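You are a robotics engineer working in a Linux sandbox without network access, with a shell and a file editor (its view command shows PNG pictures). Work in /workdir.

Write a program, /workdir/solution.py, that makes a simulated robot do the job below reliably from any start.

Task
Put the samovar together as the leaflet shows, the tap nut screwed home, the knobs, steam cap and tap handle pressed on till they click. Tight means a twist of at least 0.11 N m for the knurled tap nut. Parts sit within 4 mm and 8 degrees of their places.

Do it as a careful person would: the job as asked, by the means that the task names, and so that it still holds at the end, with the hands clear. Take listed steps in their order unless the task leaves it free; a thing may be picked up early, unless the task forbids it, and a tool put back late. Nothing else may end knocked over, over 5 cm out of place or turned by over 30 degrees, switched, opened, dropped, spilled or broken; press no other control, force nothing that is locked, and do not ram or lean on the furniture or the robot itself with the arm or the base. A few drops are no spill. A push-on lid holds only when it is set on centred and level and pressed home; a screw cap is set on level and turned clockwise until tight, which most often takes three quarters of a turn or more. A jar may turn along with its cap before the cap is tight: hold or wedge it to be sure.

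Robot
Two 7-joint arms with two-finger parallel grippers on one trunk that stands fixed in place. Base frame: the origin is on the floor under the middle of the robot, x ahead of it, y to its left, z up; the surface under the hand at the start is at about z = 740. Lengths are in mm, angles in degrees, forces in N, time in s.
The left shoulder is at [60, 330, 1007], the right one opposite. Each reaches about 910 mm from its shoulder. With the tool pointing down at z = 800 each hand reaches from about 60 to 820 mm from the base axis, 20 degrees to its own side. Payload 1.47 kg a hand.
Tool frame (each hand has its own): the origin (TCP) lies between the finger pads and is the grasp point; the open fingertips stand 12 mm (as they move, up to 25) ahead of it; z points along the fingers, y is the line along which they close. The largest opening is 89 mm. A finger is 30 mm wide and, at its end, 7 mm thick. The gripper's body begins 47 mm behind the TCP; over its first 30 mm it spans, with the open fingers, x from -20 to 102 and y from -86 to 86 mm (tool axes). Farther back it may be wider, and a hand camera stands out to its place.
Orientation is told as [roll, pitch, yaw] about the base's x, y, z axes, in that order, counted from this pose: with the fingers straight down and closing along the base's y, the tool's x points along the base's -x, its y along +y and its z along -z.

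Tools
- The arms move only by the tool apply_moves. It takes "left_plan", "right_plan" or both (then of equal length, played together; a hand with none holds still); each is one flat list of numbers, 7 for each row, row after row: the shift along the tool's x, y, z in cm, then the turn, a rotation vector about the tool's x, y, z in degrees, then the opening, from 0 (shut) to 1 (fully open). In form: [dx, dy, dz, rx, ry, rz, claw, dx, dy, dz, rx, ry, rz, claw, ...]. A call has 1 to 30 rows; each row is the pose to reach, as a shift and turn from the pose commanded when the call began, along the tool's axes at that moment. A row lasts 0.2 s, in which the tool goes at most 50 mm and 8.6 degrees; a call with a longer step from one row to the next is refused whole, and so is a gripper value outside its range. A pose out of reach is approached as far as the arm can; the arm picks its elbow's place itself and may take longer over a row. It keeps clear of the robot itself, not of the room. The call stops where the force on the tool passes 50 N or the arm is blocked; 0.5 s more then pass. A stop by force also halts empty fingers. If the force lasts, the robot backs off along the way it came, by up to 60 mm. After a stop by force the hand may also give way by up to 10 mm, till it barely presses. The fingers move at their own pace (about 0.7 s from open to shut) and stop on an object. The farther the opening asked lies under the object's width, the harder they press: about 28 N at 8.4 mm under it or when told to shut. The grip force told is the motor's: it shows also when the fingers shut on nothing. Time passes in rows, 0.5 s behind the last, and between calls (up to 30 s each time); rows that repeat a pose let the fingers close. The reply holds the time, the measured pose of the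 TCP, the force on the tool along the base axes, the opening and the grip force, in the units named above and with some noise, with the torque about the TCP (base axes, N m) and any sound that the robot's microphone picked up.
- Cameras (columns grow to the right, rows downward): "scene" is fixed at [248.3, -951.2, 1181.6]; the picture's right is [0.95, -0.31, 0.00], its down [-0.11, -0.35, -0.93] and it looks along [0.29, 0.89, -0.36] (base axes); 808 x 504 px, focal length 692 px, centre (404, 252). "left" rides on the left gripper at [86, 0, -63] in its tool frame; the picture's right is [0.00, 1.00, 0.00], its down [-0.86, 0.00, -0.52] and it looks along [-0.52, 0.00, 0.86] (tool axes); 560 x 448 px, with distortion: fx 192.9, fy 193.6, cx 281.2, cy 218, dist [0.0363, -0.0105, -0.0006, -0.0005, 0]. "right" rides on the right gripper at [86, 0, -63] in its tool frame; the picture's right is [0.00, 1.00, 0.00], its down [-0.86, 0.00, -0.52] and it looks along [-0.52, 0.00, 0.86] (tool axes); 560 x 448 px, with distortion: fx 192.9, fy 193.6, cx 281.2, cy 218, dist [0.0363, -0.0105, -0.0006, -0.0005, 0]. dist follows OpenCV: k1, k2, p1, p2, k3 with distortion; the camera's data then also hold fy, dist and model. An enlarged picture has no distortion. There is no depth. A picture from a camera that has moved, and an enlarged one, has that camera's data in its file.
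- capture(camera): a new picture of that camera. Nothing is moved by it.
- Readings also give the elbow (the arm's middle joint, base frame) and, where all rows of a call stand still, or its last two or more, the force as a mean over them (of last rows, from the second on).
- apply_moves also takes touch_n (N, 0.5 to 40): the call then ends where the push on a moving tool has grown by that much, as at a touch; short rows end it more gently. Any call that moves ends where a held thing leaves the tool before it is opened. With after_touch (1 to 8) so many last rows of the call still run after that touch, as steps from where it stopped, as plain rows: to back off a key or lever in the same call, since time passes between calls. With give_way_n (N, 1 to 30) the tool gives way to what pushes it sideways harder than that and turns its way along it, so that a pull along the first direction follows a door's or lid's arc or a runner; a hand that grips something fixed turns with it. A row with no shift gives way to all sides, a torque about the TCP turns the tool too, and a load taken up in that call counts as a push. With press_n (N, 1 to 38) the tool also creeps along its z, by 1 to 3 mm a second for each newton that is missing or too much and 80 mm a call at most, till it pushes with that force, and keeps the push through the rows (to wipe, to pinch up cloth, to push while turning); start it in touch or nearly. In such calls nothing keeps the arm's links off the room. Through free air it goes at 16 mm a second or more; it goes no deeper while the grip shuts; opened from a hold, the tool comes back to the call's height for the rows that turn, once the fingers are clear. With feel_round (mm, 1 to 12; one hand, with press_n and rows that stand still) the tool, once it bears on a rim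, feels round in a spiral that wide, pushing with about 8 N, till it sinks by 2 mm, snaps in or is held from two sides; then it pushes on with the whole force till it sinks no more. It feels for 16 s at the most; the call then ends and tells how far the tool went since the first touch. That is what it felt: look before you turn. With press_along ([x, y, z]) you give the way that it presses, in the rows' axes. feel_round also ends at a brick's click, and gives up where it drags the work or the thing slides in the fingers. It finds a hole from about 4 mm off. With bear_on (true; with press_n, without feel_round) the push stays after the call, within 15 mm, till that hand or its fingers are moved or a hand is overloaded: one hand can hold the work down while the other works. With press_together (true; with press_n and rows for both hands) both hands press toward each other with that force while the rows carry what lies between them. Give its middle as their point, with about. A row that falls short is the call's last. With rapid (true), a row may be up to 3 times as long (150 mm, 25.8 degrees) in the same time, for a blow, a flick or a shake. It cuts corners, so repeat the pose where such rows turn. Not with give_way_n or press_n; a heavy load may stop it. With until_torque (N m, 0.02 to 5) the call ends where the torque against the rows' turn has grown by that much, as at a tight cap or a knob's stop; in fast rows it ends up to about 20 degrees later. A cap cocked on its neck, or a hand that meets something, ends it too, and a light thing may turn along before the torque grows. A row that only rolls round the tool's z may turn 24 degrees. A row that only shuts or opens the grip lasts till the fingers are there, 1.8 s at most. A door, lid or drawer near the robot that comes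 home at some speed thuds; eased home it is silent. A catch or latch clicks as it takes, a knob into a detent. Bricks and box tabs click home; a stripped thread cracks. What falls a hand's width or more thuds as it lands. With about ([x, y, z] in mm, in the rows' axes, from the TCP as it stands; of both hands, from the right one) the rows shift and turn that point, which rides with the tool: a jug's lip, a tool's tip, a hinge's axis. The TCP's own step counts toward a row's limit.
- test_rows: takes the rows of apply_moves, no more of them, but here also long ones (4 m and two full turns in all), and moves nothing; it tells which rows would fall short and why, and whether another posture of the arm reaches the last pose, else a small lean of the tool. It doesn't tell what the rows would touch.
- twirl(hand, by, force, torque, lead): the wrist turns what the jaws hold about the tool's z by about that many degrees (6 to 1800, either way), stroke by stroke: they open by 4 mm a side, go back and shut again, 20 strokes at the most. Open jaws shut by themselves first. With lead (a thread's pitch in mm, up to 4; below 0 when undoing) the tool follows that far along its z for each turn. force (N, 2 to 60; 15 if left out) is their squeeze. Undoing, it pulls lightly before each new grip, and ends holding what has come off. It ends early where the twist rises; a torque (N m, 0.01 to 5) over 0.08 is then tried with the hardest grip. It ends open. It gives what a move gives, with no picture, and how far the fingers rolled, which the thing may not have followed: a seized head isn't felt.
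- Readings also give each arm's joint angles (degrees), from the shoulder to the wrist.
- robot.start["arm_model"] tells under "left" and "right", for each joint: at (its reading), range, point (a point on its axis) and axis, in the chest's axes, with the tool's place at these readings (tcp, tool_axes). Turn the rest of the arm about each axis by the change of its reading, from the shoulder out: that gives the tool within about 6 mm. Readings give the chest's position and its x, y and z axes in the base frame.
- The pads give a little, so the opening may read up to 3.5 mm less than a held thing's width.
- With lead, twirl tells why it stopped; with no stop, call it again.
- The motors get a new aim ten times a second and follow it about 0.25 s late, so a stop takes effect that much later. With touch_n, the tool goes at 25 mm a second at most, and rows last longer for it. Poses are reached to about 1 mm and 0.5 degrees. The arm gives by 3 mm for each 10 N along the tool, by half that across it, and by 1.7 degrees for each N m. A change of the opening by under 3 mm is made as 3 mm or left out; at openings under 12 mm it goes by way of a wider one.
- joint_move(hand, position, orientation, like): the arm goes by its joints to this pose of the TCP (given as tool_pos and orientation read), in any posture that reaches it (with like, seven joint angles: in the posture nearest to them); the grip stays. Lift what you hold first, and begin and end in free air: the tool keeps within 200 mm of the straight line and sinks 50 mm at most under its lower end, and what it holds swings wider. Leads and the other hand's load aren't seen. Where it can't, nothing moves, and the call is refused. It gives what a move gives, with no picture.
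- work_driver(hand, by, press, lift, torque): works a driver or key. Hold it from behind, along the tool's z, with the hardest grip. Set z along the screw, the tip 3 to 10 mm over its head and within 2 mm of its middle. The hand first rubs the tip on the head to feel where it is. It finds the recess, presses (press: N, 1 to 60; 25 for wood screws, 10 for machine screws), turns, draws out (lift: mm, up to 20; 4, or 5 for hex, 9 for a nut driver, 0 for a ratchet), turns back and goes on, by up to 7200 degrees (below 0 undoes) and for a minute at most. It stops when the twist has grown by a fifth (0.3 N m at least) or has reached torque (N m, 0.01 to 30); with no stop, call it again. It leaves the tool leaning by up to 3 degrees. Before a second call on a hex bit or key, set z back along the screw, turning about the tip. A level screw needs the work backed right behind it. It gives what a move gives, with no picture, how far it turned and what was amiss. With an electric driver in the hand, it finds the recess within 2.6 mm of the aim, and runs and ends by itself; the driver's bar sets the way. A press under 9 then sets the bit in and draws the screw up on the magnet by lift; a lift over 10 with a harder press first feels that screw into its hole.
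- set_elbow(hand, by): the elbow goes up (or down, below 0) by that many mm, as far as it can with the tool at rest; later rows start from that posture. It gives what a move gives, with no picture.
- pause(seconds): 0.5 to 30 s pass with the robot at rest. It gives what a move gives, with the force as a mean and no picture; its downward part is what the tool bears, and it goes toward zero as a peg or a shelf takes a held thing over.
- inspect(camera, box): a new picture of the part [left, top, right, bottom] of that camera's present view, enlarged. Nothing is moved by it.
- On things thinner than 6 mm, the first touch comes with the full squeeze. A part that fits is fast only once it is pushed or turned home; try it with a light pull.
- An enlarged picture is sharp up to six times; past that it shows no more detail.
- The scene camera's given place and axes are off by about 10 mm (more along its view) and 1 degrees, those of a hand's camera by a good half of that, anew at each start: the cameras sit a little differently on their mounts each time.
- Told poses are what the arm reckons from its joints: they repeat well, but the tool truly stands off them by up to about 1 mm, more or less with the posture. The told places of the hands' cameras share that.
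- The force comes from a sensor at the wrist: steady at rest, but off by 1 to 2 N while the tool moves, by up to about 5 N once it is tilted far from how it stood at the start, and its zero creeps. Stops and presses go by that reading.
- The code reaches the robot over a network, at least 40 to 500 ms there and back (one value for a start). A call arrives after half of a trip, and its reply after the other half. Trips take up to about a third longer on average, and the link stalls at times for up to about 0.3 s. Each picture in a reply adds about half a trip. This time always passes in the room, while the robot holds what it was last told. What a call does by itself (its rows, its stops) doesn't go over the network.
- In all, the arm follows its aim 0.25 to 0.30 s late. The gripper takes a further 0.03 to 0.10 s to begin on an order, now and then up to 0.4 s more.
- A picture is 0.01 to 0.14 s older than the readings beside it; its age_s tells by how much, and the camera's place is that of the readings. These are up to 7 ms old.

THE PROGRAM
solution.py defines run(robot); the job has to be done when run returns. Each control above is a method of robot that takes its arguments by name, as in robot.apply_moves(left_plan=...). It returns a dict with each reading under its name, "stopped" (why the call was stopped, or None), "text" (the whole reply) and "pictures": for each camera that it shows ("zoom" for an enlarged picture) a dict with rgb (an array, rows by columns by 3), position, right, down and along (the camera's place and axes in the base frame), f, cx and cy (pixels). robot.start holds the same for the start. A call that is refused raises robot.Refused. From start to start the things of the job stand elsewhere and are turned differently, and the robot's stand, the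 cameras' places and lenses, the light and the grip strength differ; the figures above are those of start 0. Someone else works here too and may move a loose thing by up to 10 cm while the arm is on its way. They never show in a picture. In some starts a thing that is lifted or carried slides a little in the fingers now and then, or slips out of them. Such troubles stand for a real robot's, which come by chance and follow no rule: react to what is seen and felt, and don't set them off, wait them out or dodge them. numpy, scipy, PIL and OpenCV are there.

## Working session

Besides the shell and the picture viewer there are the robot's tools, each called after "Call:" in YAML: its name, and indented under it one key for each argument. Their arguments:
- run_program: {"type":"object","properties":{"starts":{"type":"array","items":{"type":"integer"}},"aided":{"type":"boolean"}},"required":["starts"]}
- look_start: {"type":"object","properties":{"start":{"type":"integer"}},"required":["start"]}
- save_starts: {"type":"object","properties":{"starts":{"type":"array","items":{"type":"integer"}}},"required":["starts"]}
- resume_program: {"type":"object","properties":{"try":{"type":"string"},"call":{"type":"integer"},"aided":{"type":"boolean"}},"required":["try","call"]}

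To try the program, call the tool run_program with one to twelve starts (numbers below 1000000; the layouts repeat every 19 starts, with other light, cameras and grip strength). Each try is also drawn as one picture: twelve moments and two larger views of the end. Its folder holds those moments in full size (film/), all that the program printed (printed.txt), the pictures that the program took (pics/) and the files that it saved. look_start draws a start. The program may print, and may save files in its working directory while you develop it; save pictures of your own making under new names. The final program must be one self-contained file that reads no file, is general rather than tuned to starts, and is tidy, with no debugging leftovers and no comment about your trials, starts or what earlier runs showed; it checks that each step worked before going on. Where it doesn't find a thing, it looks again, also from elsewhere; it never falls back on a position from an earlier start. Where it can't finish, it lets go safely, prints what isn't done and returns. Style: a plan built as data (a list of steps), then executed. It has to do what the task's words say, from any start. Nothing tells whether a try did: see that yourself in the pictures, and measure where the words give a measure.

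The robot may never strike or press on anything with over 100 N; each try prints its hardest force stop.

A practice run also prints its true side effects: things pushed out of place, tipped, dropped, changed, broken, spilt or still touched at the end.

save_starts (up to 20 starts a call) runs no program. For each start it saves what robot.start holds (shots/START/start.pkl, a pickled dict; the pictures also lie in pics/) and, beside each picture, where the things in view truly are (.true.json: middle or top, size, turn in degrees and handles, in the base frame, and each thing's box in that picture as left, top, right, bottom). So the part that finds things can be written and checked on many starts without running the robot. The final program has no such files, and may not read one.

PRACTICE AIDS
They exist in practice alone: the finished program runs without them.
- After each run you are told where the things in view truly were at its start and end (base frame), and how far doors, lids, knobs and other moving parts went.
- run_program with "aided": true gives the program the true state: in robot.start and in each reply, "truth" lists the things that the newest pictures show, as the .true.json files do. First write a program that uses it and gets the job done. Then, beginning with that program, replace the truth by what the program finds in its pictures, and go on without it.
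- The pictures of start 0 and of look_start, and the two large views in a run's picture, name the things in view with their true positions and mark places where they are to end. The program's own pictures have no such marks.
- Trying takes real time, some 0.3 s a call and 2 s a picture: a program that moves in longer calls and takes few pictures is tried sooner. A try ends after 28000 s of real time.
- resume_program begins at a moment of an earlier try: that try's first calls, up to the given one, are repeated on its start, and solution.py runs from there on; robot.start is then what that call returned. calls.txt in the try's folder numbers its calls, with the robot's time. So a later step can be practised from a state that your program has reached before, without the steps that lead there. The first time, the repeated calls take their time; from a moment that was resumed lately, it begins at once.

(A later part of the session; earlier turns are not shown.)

```bash
cd /workdir; cat src/e_hand.py src/f_plan.py src/g_bench.py
```

```text
# ---------------------------------------------------------------- the hands

FINGERS_DOWN = np.diag([-1.0, 1.0, -1.0])
ROW_MM, ROW_DEGREES, MOST_ROWS = 42.0, 8.2, 26
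WRIST_BACK, WRIST_OFFSET, ARM_SPAN, WRIST_LIMIT = 247.0, 76.0, (150.0, 636.0), 165.0


class Trouble(Exception):
    """Something did not go as planned."""


class Hand:
    def __init__(self, robot, side):
        self.robot, self.side = robot, side
        self.sign = 1 if side == "left" else -1
        self.reply = robot.start
        self.shoulder = np.add(robot.start["chest position"], robot.start["arm_model"][side]["point"][0])
        self.lens = robot.start["pictures"][side]
        self.mount = Mount(inverse(self.tool) @ told_camera(self.lens))
        self.opening = FULL_OPENING
        self.held = self.hold = self.bias = self.gap = None
        self.clicks = 0

    def reading(self, name):
        return np.array(self.reply[f"{self.side}_{name}"], float)

    @property
    def tool(self):
        roll, pitch, yaw = self.reading("orientation")
        return pose(self.reading("tool_pos"), turn(EZ, yaw) @ turn(EY, pitch) @ turn(EX, roll) @ FINGERS_DOWN)

    @property
    def width(self):
        return float(self.reading("gripper_width"))

    @property
    def force(self):
        return self.reading("contact_force")

    def twist(self, point):
        """The torque on the tool about the upright through that point."""
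        return (self.reading("wrist_torque") + np.cross(self.tool[:3, 3] - point, self.force) / 1000)[2]

    def outward(self, tool):
        away = tool[:3, 3] - self.shoulder
        return unit(away - tool[:3, 2] * (away @ tool[:3, 2]))

    def wrist_angle(self, tool):
        """About where the last joint stands at that pose, counted about the tool's z."""
        return -heading(self.outward(tool) @ tool[:3, :3])

    def wrist(self, tool):
        return tool[:3, 3] - WRIST_BACK * tool[:3, 2] - WRIST_OFFSET * self.outward(tool)

    def strain(self, tool):
        """0 for a pose that the arm takes with ease, rising to infinity out of its reach."""
        span, angle = np.linalg.norm(self.wrist(tool) - self.shoulder), abs(self.wrist_angle(tool))
        if span > ARM_SPAN[1] or angle > WRIST_LIMIT:
            return np.inf
        straight = 40 - angle_between(tool[:3, 2], tool[:3, 3] - self.shoulder)
        return (max(0, span - ARM_SPAN[1] + 25) / 10 + max(0, ARM_SPAN[0] - span) / 10
                + max(0, angle - 135) / 20 + max(0, straight) / 3)

    def note(self, reply):
        self.reply = reply
        self.clicks += any(line.startswith("heard") and ("snap" in line or "click" in line)
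                           for line in reply["text"].splitlines())
        if self.held:
            self.held.frame = self.tool @ self.hold
            if self.width < min(self.gap / 2, 5.0):
                lost, self.held = self.held, None
                lost.astray = True
                raise Trouble(f"the {lost.name} slipped out of the fingers")
        return reply["stopped"]

    def rows(self, tools):
        back = inverse(self.tool)
        return [float(value) for tool in tools for value in (
            *(back @ tool)[:3, 3] / 10, *rotvec((back @ tool)[:3, :3]), self.opening / FULL_OPENING)]

    def play(self, tools, **options):
        return self.note(self.robot.apply_moves(**{f"{self.side}_plan": self.rows(tools)}, **options))

    def move(self, *waypoints, rest=2, pace=1.0, **options):
        """Go through the waypoints in straight lines; tells why the move was stopped, if it was."""
        tools, last = [], self.tool
        for waypoint in waypoints:
            step = difference(waypoint, last)
            count = int(max(np.linalg.norm(step[:3]) / ROW_MM, np.linalg.norm(step[3:]) / ROW_DEGREES) / pace) + 1
            tools += [nudged(last, step * (k + 1) / count) for k in range(count)]
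            last = waypoint
        while tools:
            turned = [np.linalg.norm(difference(tool, self.tool)[3:]) > 165 for tool in tools[:MOST_ROWS]]
            count = turned.index(True) if any(turned) else len(turned)
            batch, tools = tools[:count], tools[count:]
            stopped = self.play(batch + batch[-1:] * (0 if tools else rest), **options)
            if stopped:
                return stopped
            if tools:
                tools.insert(0, batch[-1])
        return None

    def go(self, *waypoints, near=3.0, **options):
        """A move through free air, which has to end that near to its aim."""
        for way in (waypoints, waypoints[-1:]):
            stopped = self.move(*way, **options)
            if stopped:
                raise Trouble(f"the {self.side} hand was {stopped}")
            if np.abs(difference(self.tool, way[-1])).max() < near:
                return
        raise Trouble(f"the {self.side} hand fell short of its aim")

    def creep(self, height, force):
        """Go slowly up, or down if the height is negative, till the hand or its load meets that force."""
        return self.move(shifted(self.tool, height * EZ), touch_n=force, pace=0.1, rest=0)

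    def rise(self, height):
        self.move(shifted(self.tool, height * EZ), pace=0.4, rest=1)

    def open_to(self, opening):
        self.opening = float(np.clip(opening, 0, FULL_OPENING))
        self.play([self.tool])

    def feel_round(self):
        self.play([self.tool] * 4, press_n=6.0, press_along=(-self.tool[2, :3]).tolist(), feel_round=3.5)

    def way_to(self, goal):
        """Poses from here to the goal, with the wrist turning the way that its range allows."""
        start = self.tool
        joint = -self.sign * self.reading("joint angles")[6]
        now = joint + wrapped(self.wrist_angle(start) - joint)
        lean = rotvec(swing(start[:3, 2], goal[:3, 2]))
        roll = heading(goal[:3, 0] @ turn(lean, 1.0) @ start[:3, :3])
        roll += 360 * round((self.wrist_angle(goal) - now - roll) / 360)
        shift = goal[:3, 3] - start[:3, 3]
        count = int(max(np.linalg.norm(shift[:2]) / 30, np.hypot(roll, np.linalg.norm(lean)) / (ROW_DEGREES - 0.2))) + 1
        return [pose(start[:3, 3] + s * shift, turn(lean, s) @ start[:3, :3] @ turn(EZ, s * roll))
                for s in np.linspace(0, 1, count + 1)]

    def picture(self, box):
        return self.robot.inspect(camera=self.side, box=[int(round(v)) for v in box])["pictures"]["zoom"]

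    def look_round(self):
        """The camera's whole view ahead of the fingers, twice enlarged."""
        boxes = [(x, y, x + 288, y + 230) for x, y in product((0, 272), (0, 120))]
        return View(stitched([self.picture(box) for box in boxes]), self.mount, self.width)

    def look_at(self, points, margin=8.0):
        """An enlarged view that holds the points."""
        seen = local(self.tool @ self.mount.told @ self.mount.error, points)
        seen[:, 2] = np.maximum(seen[:, 2], 30)
        size = np.array(self.lens["rgb"].shape[1::-1])
        pixels = np.clip([self.lens["cx"], self.lens["cy"]] + self.lens["f"] * seen[:, :2] / seen[:, 2:], 0, size)
        extent = np.ptp(pixels, axis=0) + 2 * margin * self.lens["f"] / seen[:, 2].mean()
        half = size / 2 * np.clip((extent / size).max(), 1 / 6, 1)
        middle = np.clip((pixels.min(0) + pixels.max(0)) / 2, half, size - half)
        return View(self.picture([*(middle - half), *(middle + half)]), self.mount, self.width)

    def viewpoint(self, point, distance, wrist, pitch=10.0, aside=0.0):
        """The pose from which the camera looks down on a point, with the wrist about at that angle."""
        for pull in range(0, 400, 20):
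            rotation = turn(EZ, heading(point - self.shoulder) + 180 - wrist) @ turn(EY, pitch) @ FINGERS_DOWN
            eye = point - rotation @ (distance * unit(np.array([-0.35, 0, 1])) + aside * EY)
            tool = pose(eye - rotation @ self.mount.told[:3, 3], rotation)
            tool = shifted(tool, pull * unit((self.shoulder - point) * [1, 1, 0]))
            if self.strain(tool) < 2:
                break
        return tool


# ---------------------------------------------------------------- the plan

ROUND = 15


@dataclass(frozen=True)
class Hold:
    """How a kind of part is gripped: across `width`, between the heights `low` and `high` on it.

    It looks the same after a turn by `symmetry`, and leans by `lies` when it rests on its tray.
    """
    width: float
    low: float
    high: float
    symmetry: int = ROUND
    lies: float = 0.0


HOLDS = {
    "drip bowl": Hold(58, 18, 27),
    "tap cone": Hold(10, 29, 46),
    "tap nut": Hold(27, 3, 12),
    "tap handle": Hold(6.2, 20, 34, symmetry=180, lies=103),
    "grip": Hold(18, 31, 31, lies=90),
    "fire tube": Hold(42, 115, 140),
    "basket": Hold(12.8, 65, 74),
    "lid": Hold(52, 18.5, 30, symmetry=360),
    "steam cap": Hold(17, 4, 10),
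    "knob": Hold(20, 7, 20),
    "crown": Hold(76, 29, 42),
    "teapot": Hold(54, 59, 70, symmetry=360),
    "strainer": Hold(53, 38, 45),
    "teapot lid": Hold(16.5, 17, 29),
}
RING_WIDTH = 31.8


@dataclass(frozen=True, eq=False)
class Step:
    """One part put in its place.

    seat is the part's place in the frame of the thing that it goes `on`.  The part comes down from
    `hover` mm above its seat, after a level move from `slide` if something hangs over the seat.
    A part that hides its seat is held `aside` for the look.  A part that has to be fastened rests
    `loose` mm above its seat until then.
    """
    part: str
    on: str
    seat: np.ndarray
    hover: float
    fasten: str = ""
    loose: float = 0.0
    slide: tuple = (0, 0, 0)
    aside: float = 0.0


ALONG_Y = turn(EX, -90)
PLAN = [
    Step("drip bowl", "body", pose(RING_AT + 5 * EZ), 8, slide=(0, -24, 0)),
    Step("tap cone", "body", pose(TAP_AT + 66 * EZ), 34),
    Step("tap nut", "tap cone", pose(14 * EZ), 47, fasten="screw", loose=6),
    Step("tap handle", "tap cone", pose(33 * EZ), 27, fasten="click", loose=1),
    Step("grip", "body", pose((-FORK_X, -31, FORK_Z), ALONG_Y), 22),
    Step("grip", "body", pose((FORK_X, -31, FORK_Z), ALONG_Y), 22),
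    Step("fire tube", "body", pose(52 * EZ), 20),
    Step("basket", "fire tube", pose(78 * EZ), 76),
    Step("lid", "body", pose(144 * EZ), 70, aside=95),
    Step("steam cap", "lid", pose((0, VENT_Y, BOSS_Z)), 21, fasten="click", loose=1),
    Step("knob", "lid", pose((-PIN_X, 0, BOSS_Z + 1)), 21, fasten="click", loose=1),
    Step("knob", "lid", pose((PIN_X, 0, BOSS_Z + 1)), 21, fasten="click", loose=1),
    Step("crown", "fire tube", pose(128 * EZ), 40),
    Step("teapot", "crown", pose(32 * EZ), 20, aside=70),
    Step("strainer", "teapot", pose(34 * EZ), 50),
    Step("teapot lid", "strainer", pose(38 * EZ), 26),
]


# ---------------------------------------------------------------- the bench: what is where

FOUND, CONFIRMED = 0.42, 0.5
LARGE_PARTS = ("lid", "teapot", "fire tube", "crown")
SURVEY = ((130, 0, 340, 90), (50, 25, 320, -110), (-40, 20, 320, 110), (-125, 12, 320, -110))
WOOD = np.array([195.0, 152.0, 113.0])
LEAFLET_SLOPE, LEAFLET_DEPTH = 1.9, 140.0


class Bench:
    """What the robot knows of the table, and how its hands get about over it."""

    def __init__(self, robot):
        self.hands = [Hand(robot, "left"), Hand(robot, "right")]
        names = sorted(["body"] + [step.part for step in PLAN], key=lambda name: -SHAPES[name].radius)
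        self.things = [Thing(name, SHAPES[name], seated=name == "body") for name in names]
        self.body = self.things[0]
        self.fittings = Thing("fittings", FITTINGS)
        self.trays = []
        self.fixtures = [rod(hand.shoulder - 280 * EZ, hand.shoulder + 60 * EZ, 75, PALE).skin(15.0)[0]
                         for hand in self.hands]
        self.bumps = []
        self.parked = set()

    def known(self, *but):
        return [thing for thing in (*self.things, self.fittings)
                if thing.frame is not None and not thing.astray and thing not in but]

    def seated(self, name):
        return next(thing for thing in self.things if thing.seated and thing.name == name)

    def move_samovar(self, motion):
        for thing in self.things:
            if thing.seated:
                thing.frame = motion @ thing.frame

    def floor(self, points):
        return TABLE_Z + TRAY_FLOOR * np.any([beyond_tray(tray, points) < 0 for tray in self.trays], axis=0)

    def under(self, thing):
        return np.r_[thing.centre[:2], self.floor(thing.centre)]

    def ground(self, thing):
        """Put a loose thing that was seen about at the height of the tray or table right on it."""
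        if thing.lean < 2.5:
            thing.frame = turned(thing.frame, thing.centre, swing(thing.frame[:3, 2], EZ))
        height = (thing.cloud[:, 2] - self.floor(thing.centre)).min()
        if -3.5 < height < (2.0 if thing.lean < 2.5 else 0.0):
            thing.frame = shifted(thing.frame, -height * EZ)

    def cloud(self, *but):
        return np.vstack(self.fixtures + self.bumps + [thing.cloud for thing in self.known(*but)])

    def free_spots(self, thing, near):
        """Places with room for the thing, on the trays or on the table between them; best first."""
        spots = np.vstack([carry(tray, grid(110, 22)) for tray in (*self.trays, np.mean(self.trays, axis=0))])
        spots[:, 2] = self.floor(spots)
        room = KDTree(self.cloud(thing)[:, :2]).query(spots[:, :2])[0]
        need = max(38.0, np.linalg.norm((thing.cloud - thing.centre)[:, :2], axis=1).max() + 10)
        chosen = []
        for k in np.argsort(np.linalg.norm((spots - near)[:, :2], axis=1) / 8 - np.minimum(room, need + 15)):
            if room[k] > need and all(np.linalg.norm(spots[k] - spot) > 60 for spot in chosen):
                chosen.append(spots[k])
        return chosen

    def nearest_hand(self, point):
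        return min(self.hands, key=lambda hand: np.linalg.norm(hand.shoulder - point) + 60 * (hand in self.parked))

    def travel(self, hand, goal, margin=10.0):
        """Take the hand to the goal, once the other hand is out of the way."""
        for other in self.hands:
            if other is not hand:
                self.park(other)
        self.parked.discard(hand)
        self.cross(hand, goal, margin)

    def cross(self, hand, goal, margin):
        """Go up, over all that stands or may have been put near the way, and feel the way down."""
        boxes, cloud = hand_boxes(hand.width if hand.held else hand.opening), self.cloud(hand.held)
        if hand.held:
            load = carry(hand.hold, hand.held.shape.cloud)
            boxes = np.vstack([boxes, [[load.min(0), load.max(0)]]])
        tops = [(thing.centre, thing.cloud[:, 2].max()) for thing in self.known(hand.held) if not thing.seated]
        way, heights = hand.way_to(goal), []
        for tool in way:
            top = max([TABLE_Z + TRAY_RIM_Z] + [z for at, z in tops if np.linalg.norm((at - tool[:3, 3])[:2]) < 170])
            heights.append(tool[2, 3] + needed_lift(tool, boxes, cloud, margin, top + margin - lowest(tool, boxes)))
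        heights = np.max([heights, [*heights[1:], goal[2, 3]], [way[0][2, 3], *heights[:-1]]], axis=0)
        if not hand.held:
            heights = np.maximum(heights, [tool[2, 3] for tool in way])
        heights = np.minimum(np.maximum.accumulate(heights), np.maximum.accumulate(heights[::-1])[::-1])
        raised = [shifted(tool, (height - tool[2, 3]) * EZ) for tool, height in zip(way, heights)]
        hand.go(*raised[int(heights[0] < way[0][2, 3] + 1):], near=40.0 if heights[-1] > goal[2, 3] + 1 else 3.0)
        if heights[-1] > goal[2, 3] + 1:
            hand.go(goal, touch_n=8.0)

    def park(self, hand):
        if hand not in self.parked:
            wrist = np.clip(hand.wrist_angle(hand.tool), -120, 120)
            rotation = turn(EZ, hand.sign * 30 + 180 - wrist) @ FINGERS_DOWN
            self.cross(hand, pose(hand.shoulder + [270, hand.sign * 155, 70], rotation), 25.0)
            self.parked.add(hand)

    def visit(self, hand, point, *how):
        """Take the camera to a viewpoint of that point, or as near over it as there is room."""
        if not hand.held:
            hand.opening = FULL_OPENING
        tool = hand.viewpoint(point, *how)
        lift = needed_lift(tool, hand_boxes(FULL_OPENING), self.cloud(hand.held), 20.0, 0.0)
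        self.travel(hand, shifted(tool, lift * EZ), 20.0)

    def round_trip(self, hand, point, distance):
        """Visit three viewpoints round the point, yielding at each."""
        for wrist in np.array([110, 0, -110]) * (1 if hand.wrist_angle(hand.tool) > 0 else -1):
            self.visit(hand, point, distance, wrist)
            yield

    def find_tray(self, hand):
        for ahead, aside in ((390, -30), (500, -30), (300, 60)):
            near = np.r_[hand.shoulder[:2] + [ahead, hand.sign * aside], TABLE_Z]
            self.visit(hand, near, 420, hand.sign * 135)
            middle, _ = tray_region(View(hand.picture((0, 0, 560, 448)), hand.mount, hand.width), near)
            if middle is not None:
                return np.r_[middle, TABLE_Z]
        raise Trouble(f"no tray is to be seen on the {hand.side}")

    def survey(self, hand):
        """Look at this hand's tray from all round; find its camera's true place, and the things."""
        middle, views = self.find_tray(hand), []
        for wrist, pitch, distance, aside in SURVEY:
            self.visit(hand, middle, distance, hand.sign * wrist, pitch, hand.sign * aside)
            views.append(hand.look_round())
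        tray = fit_tray(views, middle[:2])
        if tray is None:
            raise Trouble(f"the tray on the {hand.side} could not be measured")
        self.trays.append(tray)
        ground = carry(tray, grid(200, 4))
        beyond = beyond_tray(tray, ground)
        self.fixtures.append(ground[np.abs(beyond + 3) < 3] + TRAY_RIM_Z * EZ)
        wood = np.vstack([view.sample(view.rgb, view.pixels(ground[(beyond > 10) & view.sees(ground, ())])[None])[0]
                          for view in views])
        hand.mount.balance = WOOD / np.median(wood, axis=0)
        if hand.sign < 0:
            self.fittings.frame = tray @ pose(FITTINGS_AT)
            self.find_leaflet(tray, views)
        parts = [thing for thing in self.things[1:] if (thing.name in LARGE_PARTS) == (hand.sign > 0)]
        standing = [thing for thing in parts
                    if not HOLDS[thing.name].lies and self.locate(thing, views, tray[:3, 3], 240, usual=True)]
        for thing in standing:
            thing.frame[2, 3] = self.floor(thing.centre)
        fit(standing, views, [3, 3, 0.1, 0.1, 0.1, 3], self.known(), reaches=(2.5, 1.5, 1, 1), mount=hand.mount)
        for thing in parts:
            if thing in standing or self.locate(thing, views, tray[:3, 3], 240, usual=True):
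                self.ground(thing)

    def find_leaflet(self, tray, views):
        """Keep clear of the leaflet, which leans away from the pale edge beyond the tray."""
        ground = carry(tray, grid(360, 6) + [525, 0, 0])
        seen = np.array([view.sees(ground, ()) for view in views])
        pale = np.array([view.colour_distance(ground, PALE) == 0 for view in views])
        paper = ((pale | ~seen).all(0) & seen.any(0)).reshape(121, 121).astype(np.uint8)
        count, patches, sizes, _ = cv2.connectedComponentsWithStats(paper)
        for k in range(1, count):
            rows, columns = np.nonzero(patches == k)
            if sizes[k, cv2.CC_STAT_AREA] > 60 and np.abs(columns[rows < 50] - 60).min(initial=60) < 25:
                depth = 6.0 * np.maximum.accumulate(patches == k).cumsum(0).ravel()
                self.fixtures.append((ground + np.outer(depth, LEAFLET_SLOPE * EZ))[(depth > 0) & (depth < LEAFLET_DEPTH)])

    def locate(self, thing, views, middle, half, usual):
        """Search the views for the thing, lying the usual way or any way; tells whether it is found."""
        tilts = [turn(EX, HOLDS[thing.name].lies if thing.name in HOLDS else 0)] if usual else resting_ways(thing.shape)
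        others = [other for other in self.known(thing) if not (thing.seated and other.seated)]
        found = search(thing, views, tilts, middle, half, self.floor, others)
        if found and found[0][0] > FOUND:
            thing.frame, thing.astray = found[0][1], False
            return True
        return False

    def find_body(self):
        """Find the body between the trays, and measure it in views that hold all of it."""
        body, between = self.body, np.mean([tray[:3, 3] for tray in self.trays], axis=0) + 60 * EX
        before, hand, views = body.frame, self.nearest_hand(between), []
        for _ in self.round_trip(hand, between + 80 * EZ, 330):
            views.append(hand.look_round())
            if len(views) > 1 and self.locate(body, views, between, 160, usual=True):
                self.ground(body)
                if before is not None:
                    motion, body.frame = body.frame @ inverse(before), before
                    self.move_samovar(motion)
                return
        raise Trouble("the samovar's body is not to be seen")

    def study(self, thing, hand):
        """Look at the thing closely from three sides; tells whether it is about where it was thought."""
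        views = [hand.look_at(thing.cloud, 14.0)
                 for _ in self.round_trip(hand, thing.centre, 140 + thing.shape.radius)]
        seen = thing.at(thing.frame)
        turns = [turn(axis, angle) for axis in (EX, EY, EZ) for angle in (-14, -7, 7, 14)]
        if settle(seen, views, ANY_WAY, self.known(thing), half=5.0, turns=[np.eye(3), *turns]) < CONFIRMED:
            return False
        thing.frame, thing.astray = seen.frame, False
        self.ground(thing)
        return True

    def search_round(self, thing, middle, half):
        """Look round a place from three sides; tells whether the thing is found there."""
        middle = np.r_[middle[:2], TABLE_Z]
        hand = self.nearest_hand(middle)
        views = [hand.look_round() for _ in self.round_trip(hand, middle, half + 120)]
        return any(self.locate(thing, views, middle, half, usual) and self.study(thing, hand) for usual in (True, False))

    def look_for(self, thing):
        """Search for a thing that is not where it was: near there first, then over the trays and between."""
        places = [(tray[:3, 3], 240) for tray in self.trays[::1 if thing.name in LARGE_PARTS else -1]]
        places.insert(1, ((places[0][0] + places[1][0]) / 2, 240))
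        if thing.frame is not None:
            places.insert(0, (thing.centre, 160))
        if not any(self.search_round(thing, middle, half) for middle, half in places):
            thing.frame, thing.astray = None, False
            raise Trouble(f"the {thing.name} is not to be seen")
```

```bash
cd /workdir; cat src/h_grasp.py
```

```text
# ---------------------------------------------------------------- choosing a grasp

LARGEST_TURN = 95.0
EASY, AWKWARD = 5.5, 8.0

# Choices, each led by its cost: how far the tool leans; how much wider the fingers open, how much higher they grip.
LEANS = ((0, 0), (2, 10), (3.6, 18), (5, 25), (6.4, 32))
TURNING_LEANS = ((0, 35), (0, 60), (0.5, 33), (0.5, 62), (0.5, 38), (0.5, 57), (1, 45), (1, 20))
SQUEEZES = ((0, 22, 0), (1.5, 10, 0), (5, 10, 3.5), (8, 5, 0), (10, 5, 3.5))


@dataclass
class Transfer:
    """A way to take a thing to a goal.  grasp is the tool's pose in the thing's frame."""
    cost: float
    hand: Hand
    thing: Thing
    grasp: np.ndarray
    width: float
    opening: float
    goal: np.ndarray


class Surroundings:
    """What stands round a place, and what it costs a hand to come straight down there."""

    def __init__(self, bench, thing, place, above=-np.inf):
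        cloud = bench.cloud(thing)
        self.cloud = cloud[(np.linalg.norm(cloud[:, :2] - place[:2], axis=1) < 380) & (cloud[:, 2] > above)]
        self.floor, self.costs = bench.floor(place), {}

    def cost(self, hand, tool, opening, hover=20.0):
        key = hand, opening, tuple(np.rint(tool[:3].ravel() * 50))
        if key not in self.costs:
            strain = max(hand.strain(tool), hand.strain(shifted(tool, hover * EZ)))
            self.costs[key] = strain if strain == np.inf else strain + self.crowding(hand, tool, opening)
        return self.costs[key]

    def crowding(self, hand, tool, opening):
        wrist = local(tool, hand.wrist(tool))
        boxes = np.vstack([hand_boxes(opening), [[wrist - 50, wrist + 50]]])
        if tool[2, 2] < -0.45 and lowest(tool, boxes) > self.floor - 0.5:
            for margin, penalty in ((12.0, 0), (6.0, 0.7), (3.0, 2), (1.0, 5)):
                if needed_lift(tool, boxes, self.cloud, margin, 0.0) <= 0:
                    return penalty + angle_between(tool[:3, 2], -EZ) / 30 + 12 * abs(tool[2, 1])
        return np.inf


def grasp_on(thing, azimuth, pitch, goal):
    """The tool's pose in the thing's frame and the width between the pads; both None if there's no hold."""
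    hold, rotation = HOLDS[thing.name], turn(EZ, azimuth) @ turn(EY, pitch) @ FINGERS_DOWN
    if thing.lean < 45:
        if thing.name == "tap handle" and azimuth % 180:
            return None, None
        rim = np.sign(pitch) * min(8.0, abs(pitch) / 3) * (hold.high - hold.low < 13)
        low = hold.low + max(0.0, 14 - abs(rim)) * abs(np.sin(np.radians(pitch)))
        width, tips = hold.width, low * EZ + rim * rotation[:, 0]
    else:
        across, deep = (grid(14, 1) + [0, 14, 0]).T[:2]
        tips = (hold.low + hold.high) / 2 * EZ + np.c_[across, deep] @ rotation.T[[0, 2]]
        inside_pad = np.minimum(np.minimum(15 - np.abs(across), deep), 7) - (np.abs(across) + deep) / 100
        for frame in (thing.frame, goal):
            corner = tips @ frame[2, :3] - 15.5 * abs(frame[2, :3] @ rotation[:, 0])
            inside_pad[corner < (thing.shape.cloud @ frame[2, :3]).min() + 0.6] = 0
        if inside_pad.max() < 1.5:
            return None, None
        width, tips = RING_WIDTH if thing.name == "tap handle" else hold.width, tips[inside_pad.argmax()]
    return pose(tips - tip_ahead(width) * rotation[:, 2], rotation), width


def best_put(there, hand, grasp, width, goals, wrist, hover):
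    """The cheapest of the goals for a hand with that grasp, and its cost."""
    costs = [there.cost(hand, goal @ grasp, min(width + 10, FULL_OPENING), hover) for goal in goals]
    costs = [cost if cost == np.inf else cost + abs(hand.wrist_angle(goal @ grasp) - wrist) / 150
             for cost, goal in zip(costs, goals)]
    return min(costs), goals[int(np.argmin(costs))]


def round_goal(bench, thing, goal):
    return Surroundings(bench, thing, thing.at(goal).centre, thing.at(goal).cloud[:, 2].min() + 4)


def plan_transfer(bench, thing, goals, hover=20.0):
    """The cheapest way to take the thing from where it is to one of the goals, or None."""
    if HOLDS[thing.name].symmetry == ROUND and thing.lean > 20:
        thing.frame = thing.frame @ pose(rotation=turn(EZ, heading(thing.frame[2, :3]) - 90))
    goals = goals()
    here, there = Surroundings(bench, thing, thing.centre), round_goal(bench, thing, goals[0])
    upright, best = thing.lean < 45, None
    turning = not upright and abs(thing.at(goals[0]).lean - thing.lean) > 30
    azimuths = range(0, 360, ROUND) if upright else heading(thing.frame[2, :3]) + np.array([0, 180])
    for (squeeze, spare, higher), (slant, lean), hand in product(SQUEEZES, TURNING_LEANS if turning else LEANS, bench.hands):
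        rank = squeeze + slant + 0.5 * (hand in bench.parked)
        pitches = {side * ((0 if upright else thing.lean) + way * lean) for side in (-1, 1) for way in (-1, 1)}
        for pitch, azimuth in product(sorted(pitches), azimuths):
            limit = (best.cost if best else np.inf) - rank
            grasp, width = grasp_on(thing, azimuth, pitch, goals[0]) if limit > 0 else (None, None)
            if grasp is None or turning and higher:
                continue
            grasp, opening = shifted(grasp, higher * thing.frame[2, :3]), min(width + spare, FULL_OPENING)
            cost = here.cost(hand, thing.frame @ grasp, opening)
            if cost < limit:
                wrist = hand.wrist_angle(thing.frame @ grasp)
                put, goal = best_put(there, hand, grasp, width, goals, wrist, hover)
                cost += put + abs(wrist - hand.wrist_angle(hand.tool)) / 300
                if cost < limit:
                    best = Transfer(rank + cost, hand, thing, grasp, width, opening, goal)
    return best


def lies_wrong(thing, seat):
    return abs(thing.lean - thing.at(seat).lean) > 45


def plan_advance(bench, thing, seat, hover, spots=4):
    """The transfer to the seat or, for a thing that lies, the one that stands it up on the tray; or None."""
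    if not lies_wrong(thing, seat):
        return plan_transfer(bench, thing, lambda: seatings(thing, seat), hover)
    transfers = [plan_transfer(bench, thing, lambda: restings(thing, spot, LARGEST_TURN))
                 for spot in [bench.under(thing), *bench.free_spots(thing, thing.centre)[:spots]]]
    return min(filter(None, transfers), key=lambda transfer: transfer.cost, default=None)


def plan_detour(bench, thing, seat, hover, direct):
    """A move to a free spot from which the thing is got on more easily; else the direct transfer."""
    best, worst_leg, frame = direct, direct.cost - 2.5 if direct else np.inf, thing.frame
    alike = HOLDS[thing.name].symmetry == ROUND and thing.lean < 20
    for spot in bench.free_spots(thing, (2 * thing.centre + seat[:3, 3]) / 3)[:14]:
        for turns in [slice(None)] if alike else [slice(k, k + 1) for k in range(0, 360 // ROUND, 2)]:
            first = plan_transfer(bench, thing, lambda: restings(thing, spot)[turns]) if worst_leg > EASY else None
            if first and first.cost < worst_leg:
                frame, thing.frame = thing.frame, first.goal
                second = plan_advance(bench, thing, seat, hover, spots=0)
                thing.frame = frame
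                if second and max(first.cost, second.cost) < worst_leg:
                    best, worst_leg = first, max(first.cost, second.cost) - 0.5
    return best


def plan_clearing(bench, thing):
    """A move that takes a close neighbour away from the thing, or None."""
    def gap(other):
        return np.linalg.norm((other.cloud - thing.centre)[:, :2], axis=1).min() - other.shape.height / 2

    for other in sorted(bench.known(thing, bench.fittings), key=gap):
        for spot in bench.free_spots(other, other.centre) if gap(other) < 80 and not other.seated else ():
            if np.linalg.norm(spot - thing.centre) > 180:
                transfer = plan_transfer(bench, other, lambda: restings(other, spot))
                if transfer:
                    return transfer
    return None


def like(thing, frame):
    """The frame; for a round thing, spun about its axis to be as like the thing's own as can be."""
    if HOLDS[thing.name].symmetry != ROUND:
        return frame
    return pose(frame[:3, 3], swing(thing.frame[:3, 2], frame[:3, 2]) @ thing.frame[:3, :3])


def seatings(thing, seat):
    """All poses in which the thing fills that seat."""
    flips = [pose()] + [pose(thing.shape.height * EZ, turn(EX, 180))] * (thing.name == "grip")
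    return [seat @ flip @ pose(rotation=turn(EZ, angle))
            for flip in flips for angle in range(0, 360, HOLDS[thing.name].symmetry)]


def restings(thing, spot, raised=0.0):
    """Poses of the thing on a spot, turned all round, with its axis raised by up to that many degrees."""
    axis = unit(np.cross(thing.frame[:3, 2], EZ)) if thing.lean < 179 else thing.frame[:3, 0]
    tipped = thing.at(turned(thing.frame, thing.centre, turn(axis, min(raised, thing.lean))))
    frame = shifted(tipped.frame, spot - np.r_[tipped.centre[:2], tipped.cloud[:, 2].min()])
    return [turned(frame, spot, turn(EZ, yaw)) for yaw in range(0, 360, ROUND)]


def plan_work(bench, thing, height, opening, sweep=0):
    """A hand, and its pose with the fingertips at that height on a seated part, free to turn clockwise."""
    tips = carry(thing.frame, height * EZ)
    there, best = Surroundings(bench, thing, tips, tips[2]), (np.inf, None, None)
    for (rank, lean), hand, side in product(LEANS, bench.hands, (-1, 1)):
        for azimuth in range(0, 360, 10) if rank < best[0] else ():
            slant = turn(EY, side * lean) @ FINGERS_DOWN
            grasp = pose(6 * np.sin(np.radians(lean)) * EZ - tip_ahead(opening) * slant[:, 2], slant)
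            tools = [pose(tips, bench.body.frame[:3, :3] @ turn(EZ, azimuth - angle)) @ grasp
                     for angle in range(0, sweep + 1, 10)]
            cost = (rank + np.mean([there.cost(hand, tool, opening) for tool in tools]) + 2 * (hand in bench.parked)
                    + abs(hand.wrist_angle(tools[0]) - hand.wrist_angle(hand.tool)) / (300 + 10 * sweep))
            if cost < best[0]:
                best = cost, hand, tools[0]
    if best[1] is None:
        raise Trouble(f"no hand can work on the {thing.name}")
    return best[1:]
```

```bash
cd /workdir; cat src/i_job.py; cat dev/debug.py
```

```text
# ---------------------------------------------------------------- doing the steps

ATTEMPTS = 7
PROUD_MM, PLACED_MM, PLACED_DEGREES = 2.0, 3.4, 6.5
GLIMPSED = 0.33
THREAD_PITCH, STROKE, MOST_STROKES, TIGHT = 2.0, 100, 22, 0.16
CLICK_FORCE = 42.0


class Assembly:
    def __init__(self, robot):
        self.bench = Bench(robot)
        self.troubles = (Trouble, robot.Refused)

    def persist(self, action, *arguments):
        """Do the action; after a trouble, get clear and begin it anew."""
        for _ in range(ATTEMPTS):
            try:
                return action(*arguments)
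            except self.troubles as trouble:
                reason = str(trouble)
                print(f"Trouble: {reason}")
            self.get_clear()
        raise Trouble(reason)

    def get_clear(self):
        """Lift the working hand, and put by what it holds."""
        for hand, _ in product(self.bench.hands, range(2)):
            with suppress(*self.troubles):
                if hand not in self.bench.parked:
                    hand.creep(20.0, 10.0)
                if hand.held:
                    self.put_by(hand)

    def prepare(self):
        bench = self.bench
        for hand in bench.hands:
            self.persist(bench.survey, hand)
        self.persist(bench.find_body)
        for thing in bench.things:
            if thing.frame is None:
                with suppress(Trouble):
                    bench.look_for(thing)

    def do(self, step):
        thing = self.persist(self.place, step)
        self.bench.bumps.clear()
        if step.fasten:
            self.persist(getattr(self, step.fasten), step, thing)

    def withdraw(self):
        for hand in self.bench.hands:
            with suppress(Trouble):
                self.persist(self.bench.park, hand)

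    # -------- where a part belongs

    def seat_of(self, step):
        return self.bench.seated(step.on).frame @ step.seat

    def aim(self, step, thing, height):
        """The pose at that height over the seat that is nearest to how the part is turned now."""
        goal = max(seatings(thing, self.seat_of(step)), key=lambda frame: (frame * thing.frame)[:3, :3].sum())
        return shifted(like(thing, goal), height * EZ)

    def proud(self, step, thing):
        """How far the part stands above where it should come to rest."""
        return (thing.centre - thing.at(self.aim(step, thing, step.loose)).centre)[2]

    def sits(self, step, thing):
        goal = thing.at(self.aim(step, thing, step.loose))
        return (np.linalg.norm(thing.centre - goal.centre) < PLACED_MM
                and np.linalg.norm(difference(thing.frame, goal.frame)[3:]) < PLACED_DEGREES)

    # -------- from the tray to the seat

    def place(self, step):
        thing = self.part_for(step)
        if not self.sits(step, thing):
            transfer = self.way_for(step, thing)
            hand = transfer.hand
            self.pick(transfer)
            self.bring(step, hand, transfer.goal)
            self.set_in(step, hand)
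            self.let_go(hand)
            self.check(step, thing, hand)
        thing.frame, thing.seated, thing.astray = self.seat_of(step), True, False
        return thing

    def part_for(self, step):
        """A loose part of the step's kind; one that was lost over its seat may have dropped into it."""
        bench, seat = self.bench, self.seat_of(step)
        loose = [thing for thing in bench.things if thing.name == step.part and not thing.seated]
        for thing in loose:
            if thing.astray and np.linalg.norm((thing.frame - seat)[:2, 3]) < 40:
                thing.frame = self.aim(step, thing, step.loose)
                bench.study(thing, bench.nearest_hand(thing.centre))
            if thing not in bench.known():
                bench.look_for(thing)
        return min(loose, key=lambda thing: np.linalg.norm(thing.centre - seat[:3, 3]))

    def way_for(self, step, thing):
        """A way to take the part to its seat; first it is stood up, or things are rearranged, if need be."""
        bench, seat = self.bench, self.seat_of(step)
        if lies_wrong(thing, seat) and not bench.study(thing, bench.nearest_hand(thing.centre)):
            bench.look_for(thing)
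        for _ in range(6):
            transfer = plan_advance(bench, thing, seat, step.hover)
            if transfer is None or transfer.cost > AWKWARD:
                transfer = plan_detour(bench, thing, seat, step.hover, transfer) or plan_clearing(bench, thing)
            if transfer is None:
                break
            if transfer.thing is thing and self.sits(step, thing.at(shifted(transfer.goal, step.loose * EZ))):
                return transfer
            self.pick(transfer)
            self.put_down(transfer.hand, transfer.goal)
        bench.bumps.clear()
        thing.astray = True
        raise Trouble(f"no hand can take the {thing.name} to its place")

    def pick(self, transfer):
        bench, hand, thing = self.bench, transfer.hand, transfer.thing
        hand.opening = transfer.opening
        tool = thing.frame @ transfer.grasp
        clear = thing.cloud[:, 2].max() + 14 - lowest(tool, hand_boxes(hand.opening))
        bench.travel(hand, shifted(tool, clear * EZ), 15.0)
        seen, doubt = thing.at(thing.frame), 3.0 if tool[2, 2] < -0.9 else 0.7
        spread = [doubt, doubt, 0.05, 0.1, 0.1, 3.0] if thing.lean < 2.5 else [doubt, doubt, 0.3, 1.0, 1.0, 3.0]
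        if settle(seen, [hand.look_at(thing.cloud, 14.0)], spread, bench.known(thing), half=2 * doubt) < FOUND:
            thing.astray = True
            raise Trouble(f"the {thing.name} is no longer where it was")
        thing.frame = like(thing, seen.frame)
        tool = thing.frame @ transfer.grasp
        if hand.move(shifted(tool, (clear - 8) * EZ), tool, touch_n=8.0, rest=1) and hand.tool[2, 3] > tool[2, 3] + 3:
            bench.bumps.append(carry(hand.tool, [(0, side * (hand.width / 2 + 5), tip_ahead(hand.width))
                                                 for side in (-1, 1)]))
            thing.astray = True
            raise Trouble(f"something is in the fingers' way at the {thing.name}")
        hand.open_to(0)
        hold = inverse(hand.tool) @ thing.frame
        seen = thing.at(hand.tool @ shifted(hold, -carry(hold, thing.shape.centre)[1] * EY))
        view = hand.look_at(seen.cloud)
        if (abs(hand.width - transfer.width + 0.5) > 3.0
                or settle(seen, [view], spread, bench.known(thing), half=doubt) < GLIMPSED):
            hand.open_to(transfer.opening)
            thing.astray = True
            raise Trouble(f"the fingers missed the {thing.name}")
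        hand.held, hand.hold, hand.gap = thing, inverse(view.tool) @ like(thing, seen.frame), hand.width
        hand.bias = inverse(self.in_fingers(hand, view)[0]) @ hand.hold
        hand.rise(15)

    def in_fingers(self, hand, view):
        """The held part's pose on the tool, if it may have slid and swung between the pads; and its likeness."""
        seen, (x, y, z) = hand.held.at(view.tool @ hand.hold), view.tool[:3, :3].T
        score = settle(seen, [view], [1.5, 0.1, 4.0, 0.2, 6.0, 1.0], self.bench.known(hand.held), half=7.0, axes=(x, z),
                       turns=[turn(y, angle) for angle in (0, -5, 5, -10, 10)],
                       pivot=view.tool @ pose((tip_ahead(hand.width) - 8) * EZ))
        return inverse(view.tool) @ like(hand.held.at(view.tool @ hand.hold), seen.frame), score

    def follow_slide(self, hand, view):
        """Take note if the held part has slid in the fingers."""
        seen, score = self.in_fingers(hand, view)
        hold, cloud = seen @ hand.bias, hand.held.shape.cloud
        if score > GLIMPSED and np.linalg.norm(carry(hold, cloud) - carry(hand.hold, cloud), axis=1).mean() > 0.9:
            hand.hold = hold
        hand.held.frame = hand.tool @ hand.hold

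    def see_base(self, step, view):
        """Bring the samovar's place up to date by the thing that the part goes on; tells whether it is seen."""
        base = self.bench.seated(step.on)
        seen = base.at(base.frame)
        spread = [2.0, 2.0, 0.01, 0.01, 0.01, 1.5 if base.name == "lid" else 0.01]
        if settle(seen, [view], spread, self.bench.known(base), half=4.0) < GLIMPSED:
            return False
        self.bench.move_samovar(pose((seen.frame - base.frame)[:3, 3]))
        base.frame = seen.frame
        return True

    def bring(self, step, hand, goal):
        """Carry the held part to where the camera sees its seat."""
        bench, thing, base = self.bench, hand.held, self.bench.seated(step.on)
        for _ in range(2):
            over = self.aim(step, thing.at(goal), step.hover) @ inverse(hand.hold)
            side = min((-1, 1), key=lambda side: np.linalg.norm(over[:3, 3] + side * over[:3, 1] - hand.shoulder))
            bench.travel(hand, shifted(over, side * step.aside * over[:3, 1] + base.frame[:3, :3] @ step.slide))
            if step.aside:
                view = hand.look_at(carry(base.frame, base.shape.lathes[0].corners(20.0)))
            else:
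                view = self.look_ahead(step, hand)
            if self.see_base(step, view):
                return
            hand.creep(20.0, 10.0)
            bench.find_body()
        raise Trouble(f"the place of the {thing.name} is not to be seen")

    def look_ahead(self, step, hand):
        """A view of the held part and of its seat."""
        thing = hand.held
        view = hand.look_at(np.vstack([thing.cloud, thing.at(self.aim(step, thing, 0)).cloud]),
                            40.0 if thing.name == "fire tube" else 8.0)
        self.follow_slide(hand, view)
        return view

    def line_up(self, step, hand):
        """Bring the held part straight over its seat; after a long move, look again."""
        thing = hand.held
        for _ in range(3):
            miss = difference(self.aim(step, thing, step.hover), thing.frame)
            far = np.linalg.norm(miss[:3]) > 3.0 or np.linalg.norm(miss[3:]) > 3.0
            hand.go(self.aim(step, thing, step.hover - 3.0 * (not far)) @ inverse(hand.hold), pace=0.4)
            if not far:
                return
            view = self.look_ahead(step, hand)
            if not step.aside:
                self.see_base(step, view)

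    def set_in(self, step, hand):
        """Lower the held part till it rests at its seat's height; where it catches, feel for the way in."""
        thing = hand.held
        for _ in range(3):
            self.line_up(step, hand)
            for force in (3.0, 8.0):
                hand.creep(-self.proud(step, thing) - 3.0, force)
                if self.proud(step, thing) < PROUD_MM:
                    return
            self.look_ahead(step, hand)
            if self.proud(step, thing) > PROUD_MM:
                hand.feel_round()
            if self.proud(step, thing) < PROUD_MM:
                return
        slide = self.bench.seated(step.on).frame[:3, :3] @ step.slide
        over = self.aim(step, thing, step.hover) @ inverse(hand.hold)
        hand.go(over, shifted(over, slide), pace=0.3)
        raise Trouble(f"the {thing.name} does not go into its place")

    def let_go(self, hand):
        hand.held = None
        hand.open_to(hand.width + 11)
        hand.rise(30)

    def check(self, step, thing, hand):
        """Look whether the part that was felt to rest in its seat is there; in doubt, from all sides."""
        bench, seat = self.bench, self.aim(step, thing, step.loose)
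        thing.frame = seat
        view = hand.look_at(thing.cloud, 12.0)
        if settle(thing, [view], [2, 2, 0.3, 1, 1, 3], bench.known(thing), half=3.0) > FOUND and self.sits(step, thing):
            return
        thing.frame = seat
        if not bench.study(thing, hand) and not bench.search_round(thing, thing.centre, 200):
            thing.frame = seat
        if not self.sits(step, thing):
            raise Trouble(f"the {thing.name} does not sit in its place")

    # -------- onto the tray

    def put_down(self, hand, goal):
        bench, thing = self.bench, hand.held
        bench.travel(hand, shifted(goal, 15 * EZ) @ inverse(hand.hold))
        self.follow_slide(hand, hand.look_at(thing.cloud))
        hand.creep(bench.floor(thing.centre) - thing.cloud[:, 2].min() - 4.0, 2.5)
        self.let_go(hand)
        if thing.lean < 15:
            thing.frame = restings(thing, np.r_[thing.frame[:2, 3], bench.floor(thing.centre)], 15)[0]
        if not bench.study(thing, hand):
            bench.look_for(thing)

    def put_by(self, hand):
        """Put the held part down on a free spot."""
        bench, thing = self.bench, hand.held
        for spot in bench.free_spots(thing, thing.centre):
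            goals = restings(thing, spot, 45 * (thing.lean < 45))
            cost, goal = best_put(round_goal(bench, thing, goals[0]), hand, inverse(hand.hold), hand.width, goals,
                                  hand.wrist_angle(hand.tool), 20.0)
            if cost < np.inf:
                self.put_down(hand, goal)
                return

    # -------- fastening

    def click(self, step, thing):
        """Press on the part with the shut fingertips, harder and harder, till it is heard to click."""
        bench = self.bench
        if not any(hand.clicks for hand in bench.hands):
            hand, tool = plan_work(bench, thing, thing.shape.height, 0.0)
            hand.opening = 0.0
            bench.travel(hand, shifted(tool, 12 * EZ))
            rest = hand.force
            hand.creep(-20.0, 3.0)
            for _ in range(14):
                push = hand.force - rest
                if hand.clicks or np.linalg.norm(push) > CLICK_FORCE:
                    break
                sink = np.clip((CLICK_FORCE + 2 - np.linalg.norm(push)) * 0.3, 1.0, 5.0)
                if hand.move(shifted(hand.tool, [*(0.15 * push[:2]), -sink]), pace=0.06):
                    break
            hand.rise(50)
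        if not any(hand.clicks for hand in bench.hands):
            raise Trouble(f"the {thing.name} has not clicked")
        for hand in bench.hands:
            hand.clicks = 0

    def screw(self, step, thing):
        """Turn the nut clockwise, stroke by stroke, till the wrist feels that it is tight."""
        bench, width = self.bench, HOLDS[thing.name].width
        hand, tool = plan_work(bench, thing, HOLDS[thing.name].low, width + 10, STROKE)
        axis = thing.frame[:3, 3]

        def at(angle, sunk):
            return shifted(turned(tool, axis, turn(EZ, -angle)), (step.loose - min(sunk, step.loose)) * EZ)

        hand.opening = width + 10
        bench.travel(hand, at(0, thing.sunk))
        for _ in range(MOST_STROKES):
            rest = hand.twist(axis)
            hand.open_to(0)
            if abs(hand.width - width) > 3.0:
                hand.open_to(width + 10)
                raise Trouble(f"the fingers missed the {thing.name}")
            hand.move(*[at(angle, thing.sunk + 1.5) for angle in range(5, STROKE + 1, 5)], until_torque=0.09)
            angle = -difference(hand.tool, tool)[5]
            thing.sunk += THREAD_PITCH * angle / 360
            tight = angle < STROKE - 4 or hand.twist(axis) - rest > 0.06
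            hand.open_to(width + 10)
            hand.go(*[at(back, thing.sunk) for back in np.linspace(angle, 0, int(angle / 7.5) + 2)[1:]])
            if tight and self.tighten(hand, [at(angle, thing.sunk) for angle in range(4, 64, 4)], axis):
                hand.rise(45)
                return
        raise Trouble(f"the {thing.name} does not get tight")

    def tighten(self, hand, tools, axis):
        """Turn on in small steps; tells whether the twist held at more than is asked for."""
        start, opening, rest, twists = hand.tool, hand.opening, hand.twist(axis), [0.0]
        hand.open_to(0)
        for tool in tools:
            hand.move(tool)
            twists.append(hand.twist(axis) - rest)
            if min(twists[-2:]) > TIGHT or len(twists) > 3 and max(twists[-3:]) < 0.06:
                break
        hand.open_to(opening)
        if np.mean(twists[-2:]) > TIGHT or len(twists) > len(tools) and np.mean(twists[-8:]) > 0.12:
            return True
        hand.go(start)
        return False


def run(robot):
    assembly, remaining = Assembly(robot), list(PLAN)
    try:
        assembly.prepare()
        while remaining:
            assembly.do(remaining[0])
            remaining.pop(0)
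        print("The samovar is put together.")
    except Trouble as trouble:
        print(f"Given up: {trouble}.  Not done: {', '.join(step.part for step in remaining)}.")
    assembly.withdraw()


# ======== development wrapper (not part of the final program)
import pickle, time, sys, base64, traceback
np.set_printoptions(suppress=True, precision=2, linewidth=200)
class DBG: rec=[]; calls=0; t0=time.time(); f=None; n=0; truth=None; A=None; t=0
def log(*a):
    if DBG.f is None: DBG.f=open('log.txt','w')
    print(f'[{DBG.calls} {DBG.t:.0f}s r{time.time()-DBG.t0:.0f}]',*a,file=DBG.f,flush=True)
TN={'copper drip bowl':'drip bowl','tap cone':'tap cone','wooden handle grip':'grip','copper fire tube':'fire tube','charcoal basket':'basket','samovar lid':'lid','samovar crown':'crown','china teapot':'teapot','tea strainer':'strainer','china teapot lid':'teapot lid','knurled tap nut':'tap nut','tap handle':'tap handle','black lid knob':'knob','samovar body':'body'}
class Spy:
    def __init__(s,r): s.r=r; s.start=r.start; s.Refused=r.Refused
    def __getattr__(s,n):
        def f(**k):
            r=getattr(s.r,n)(**k); DBG.calls+=1; DBG.t=r.get('t',DBG.t)
            if r.get('truth'): DBG.truth=r['truth']
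            DBG.rec.append((DBG.calls,n,k,{a:b for a,b in r.items() if a!='pictures'}))
            if n not in('inspect','capture'):
                h='left' if 'left_plan' in k or k.get('hand')=='left' else 'right'
                ex=[l for l in r['text'].split('\n') if not l.startswith(('left_','right_','chest','t:')) and 'joints allow' not in l]
                o={a:(b if np.isscalar(b) else '.') for a,b in k.items() if not a.endswith('_plan')}
                if h+'_tool_pos' in r: log('   ',h[0],len(k.get(h+'_plan',[]))//7,o or '',r[h+'_tool_pos'],r[h+'_orientation'],'F',r[h+'_contact_force'],'Tz',r[h+'_wrist_torque'][2],'w',r[h+'_gripper_width'],r[h+'_grip_force'],'j7',r[h+'_joint angles'][6],'|'.join(ex))
                else: log('   ',n,'|'.join(ex))
            return r
        return f
def draw(view,things,gamma=.7):
    im=(255*(view.rgb/255.)**gamma).astype('u1')
    for t in things[0]:
        P,n,o=view.edges_of(t,things[1])
        for q,oo in zip(view.pixels(P),o): cv2.circle(im,(int(q[0]*16),int(q[1]*16)),14,(0,255,0) if oo else (255,0,255),-1,cv2.LINE_AA,4)
    return im
def terr(t):
    c=t.centre if t.name!='body' else carry(t.frame,[0,-54,75])
    L=[(c-q['centre'],q['tilt'],q['yaw']) for q in DBG.truth or [] if TN.get(q['name'])==t.name]
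    return min(L,key=lambda e:np.linalg.norm(e[0]),default='')
_settle=settle
def settle(thing,views,spread,others=(),**k):
    b=thing.frame; s=_settle(thing,views,spread,others,**k); who=sys._getframe(1).f_code.co_name
    if who!='search':
        DBG.n+=1; name=f'o{DBG.calls:03d}_{DBG.n}_{who}_{thing.name.replace(" ","")}'
        log('  see',who,thing.name,round(s,2),'moved',difference(thing.frame,b),'at',thing.frame[:3,3],'lean %.1f'%thing.lean,'err',terr(thing))
        cv2.imwrite(name+'.jpg',draw(views[-1],([thing],others))[...,::-1])
        v=views[-1]; pickle.dump(dict(png=cv2.imencode('.jpg',v.rgb,[1,97,cv2.IMWRITE_JPEG_SAMPLING_FACTOR,cv2.IMWRITE_JPEG_SAMPLING_FACTOR_444])[1],f=v.f,middle=v.middle,told=v.told,mount=vars(v.mount),opening=v.opening,name=thing.name,before=b,after=thing.frame,spread=spread,k=k,others=[(o.name,o.frame) for o in others],truth=DBG.truth),open(name+'.pk','wb'))
    return s
_search=search
def search(thing,*a):
    r=_search(thing,*a); log('  search',thing.name,np.array([x[0] for x in r[:4]]),*((r[0][1][:3,3],'lean %.0f'%thing.at(r[0][1]).lean,terr(thing.at(r[0][1]))) if r else ())); return r
_pt=plan_transfer
def plan_transfer(bench,thing,*a,**k):
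    return _pt(bench,thing,*a,**k)
def snapshot(tag):
    b=DBG.A.bench
    S=dict(things=[(t.frame,t.seated,t.astray) for t in b.things+[b.fittings]],bench={k:v for k,v in vars(b).items() if k not in('things','hands','body','parked','fittings')},parked=[h.side for h in b.parked],calls=DBG.calls,
       hands=[dict(mount=vars(h.mount),opening=h.opening,reply={k:v for k,v in h.reply.items() if k not in('pictures','truth')}) for h in b.hands])
    pickle.dump(S,open(f'state{DBG.calls}.pkl','wb')); log('== state',tag)
def restore(robot,path,start):
    S=pickle.loads(base64.b64decode(path)); st=pickle.loads(base64.b64decode(start))
    for p in st['pictures'].values(): p['rgb']=np.zeros(p['rgb'],'u1')
    robot.start=st; A=DBG.A=Assembly(robot); b=A.bench; DBG.calls=S['calls']
    for t,s in zip(b.things+[b.fittings],S['things']): t.frame,t.seated,t.astray=s
    vars(b).update(S['bench']); b.parked={h for h in b.hands if h.side in S['parked']}
    for h,d in zip(b.hands,S['hands']):
        vars(h.mount).update(d['mount']); h.opening=d['opening']; h.reply=d['reply']
    return A
def _wrap(name):
    g=getattr(Assembly,name)
    def f(self,*a,**k):
        DBG.A=self
        if name=='do': snapshot(a[0].part); log('mounts',*[difference(h.mount.error,pose()) for h in self.bench.hands]) if a[0] is PLAN[0] else 0
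        if name=='pick': w=a[0]; log('  plan',w.thing.name,w.hand.side,'cost %.1f tilt %.0f>%.0f open %.0f'%(w.cost,*[angle_between((f@w.grasp)[:3,2],-EZ)*np.sign((f@w.grasp)[2,0]) for f in (w.thing.frame,w.goal)],w.opening),'to',w.goal[:3,3])
        if name=='follow_slide': h0=a[0].hold
        try: r=g(self,*a,**k)
        except self.troubles as e:
            if name in('place','click','screw','put_by','prepare'): log('!! trouble in',name,e)
            raise
        if name=='set_in': log('  set',a[0].part,'proud %.2f'%self.proud(a[0],a[1].held))
        if name=='in_fingers' and sys._getframe(1).f_code.co_name!='pick': log('  slide',a[0].held.name,difference(r[0]@a[0].bias@pose(a[0].held.shape.centre),a[0].hold@pose(a[0].held.shape.centre)))
        if name=='follow_slide' and h0 is not a[0].hold: log('!  slid',a[0].held.name)
        return r
    setattr(Assembly,name,f)
for _n in ('do','pick','set_in','place','click','screw','put_by','prepare','follow_slide','in_fingers'): _wrap(_n)
_run=run
def run(robot):
    start=robot.start
    try: main(Spy(robot))
    except Exception: log(traceback.format_exc()); print(traceback.format_exc()[-900:])
    if DBG.A: snapshot('end')
    pickle.dump((start,DBG.rec),open('rec.pkl','wb'))
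def main(robot): _run(robot)
```

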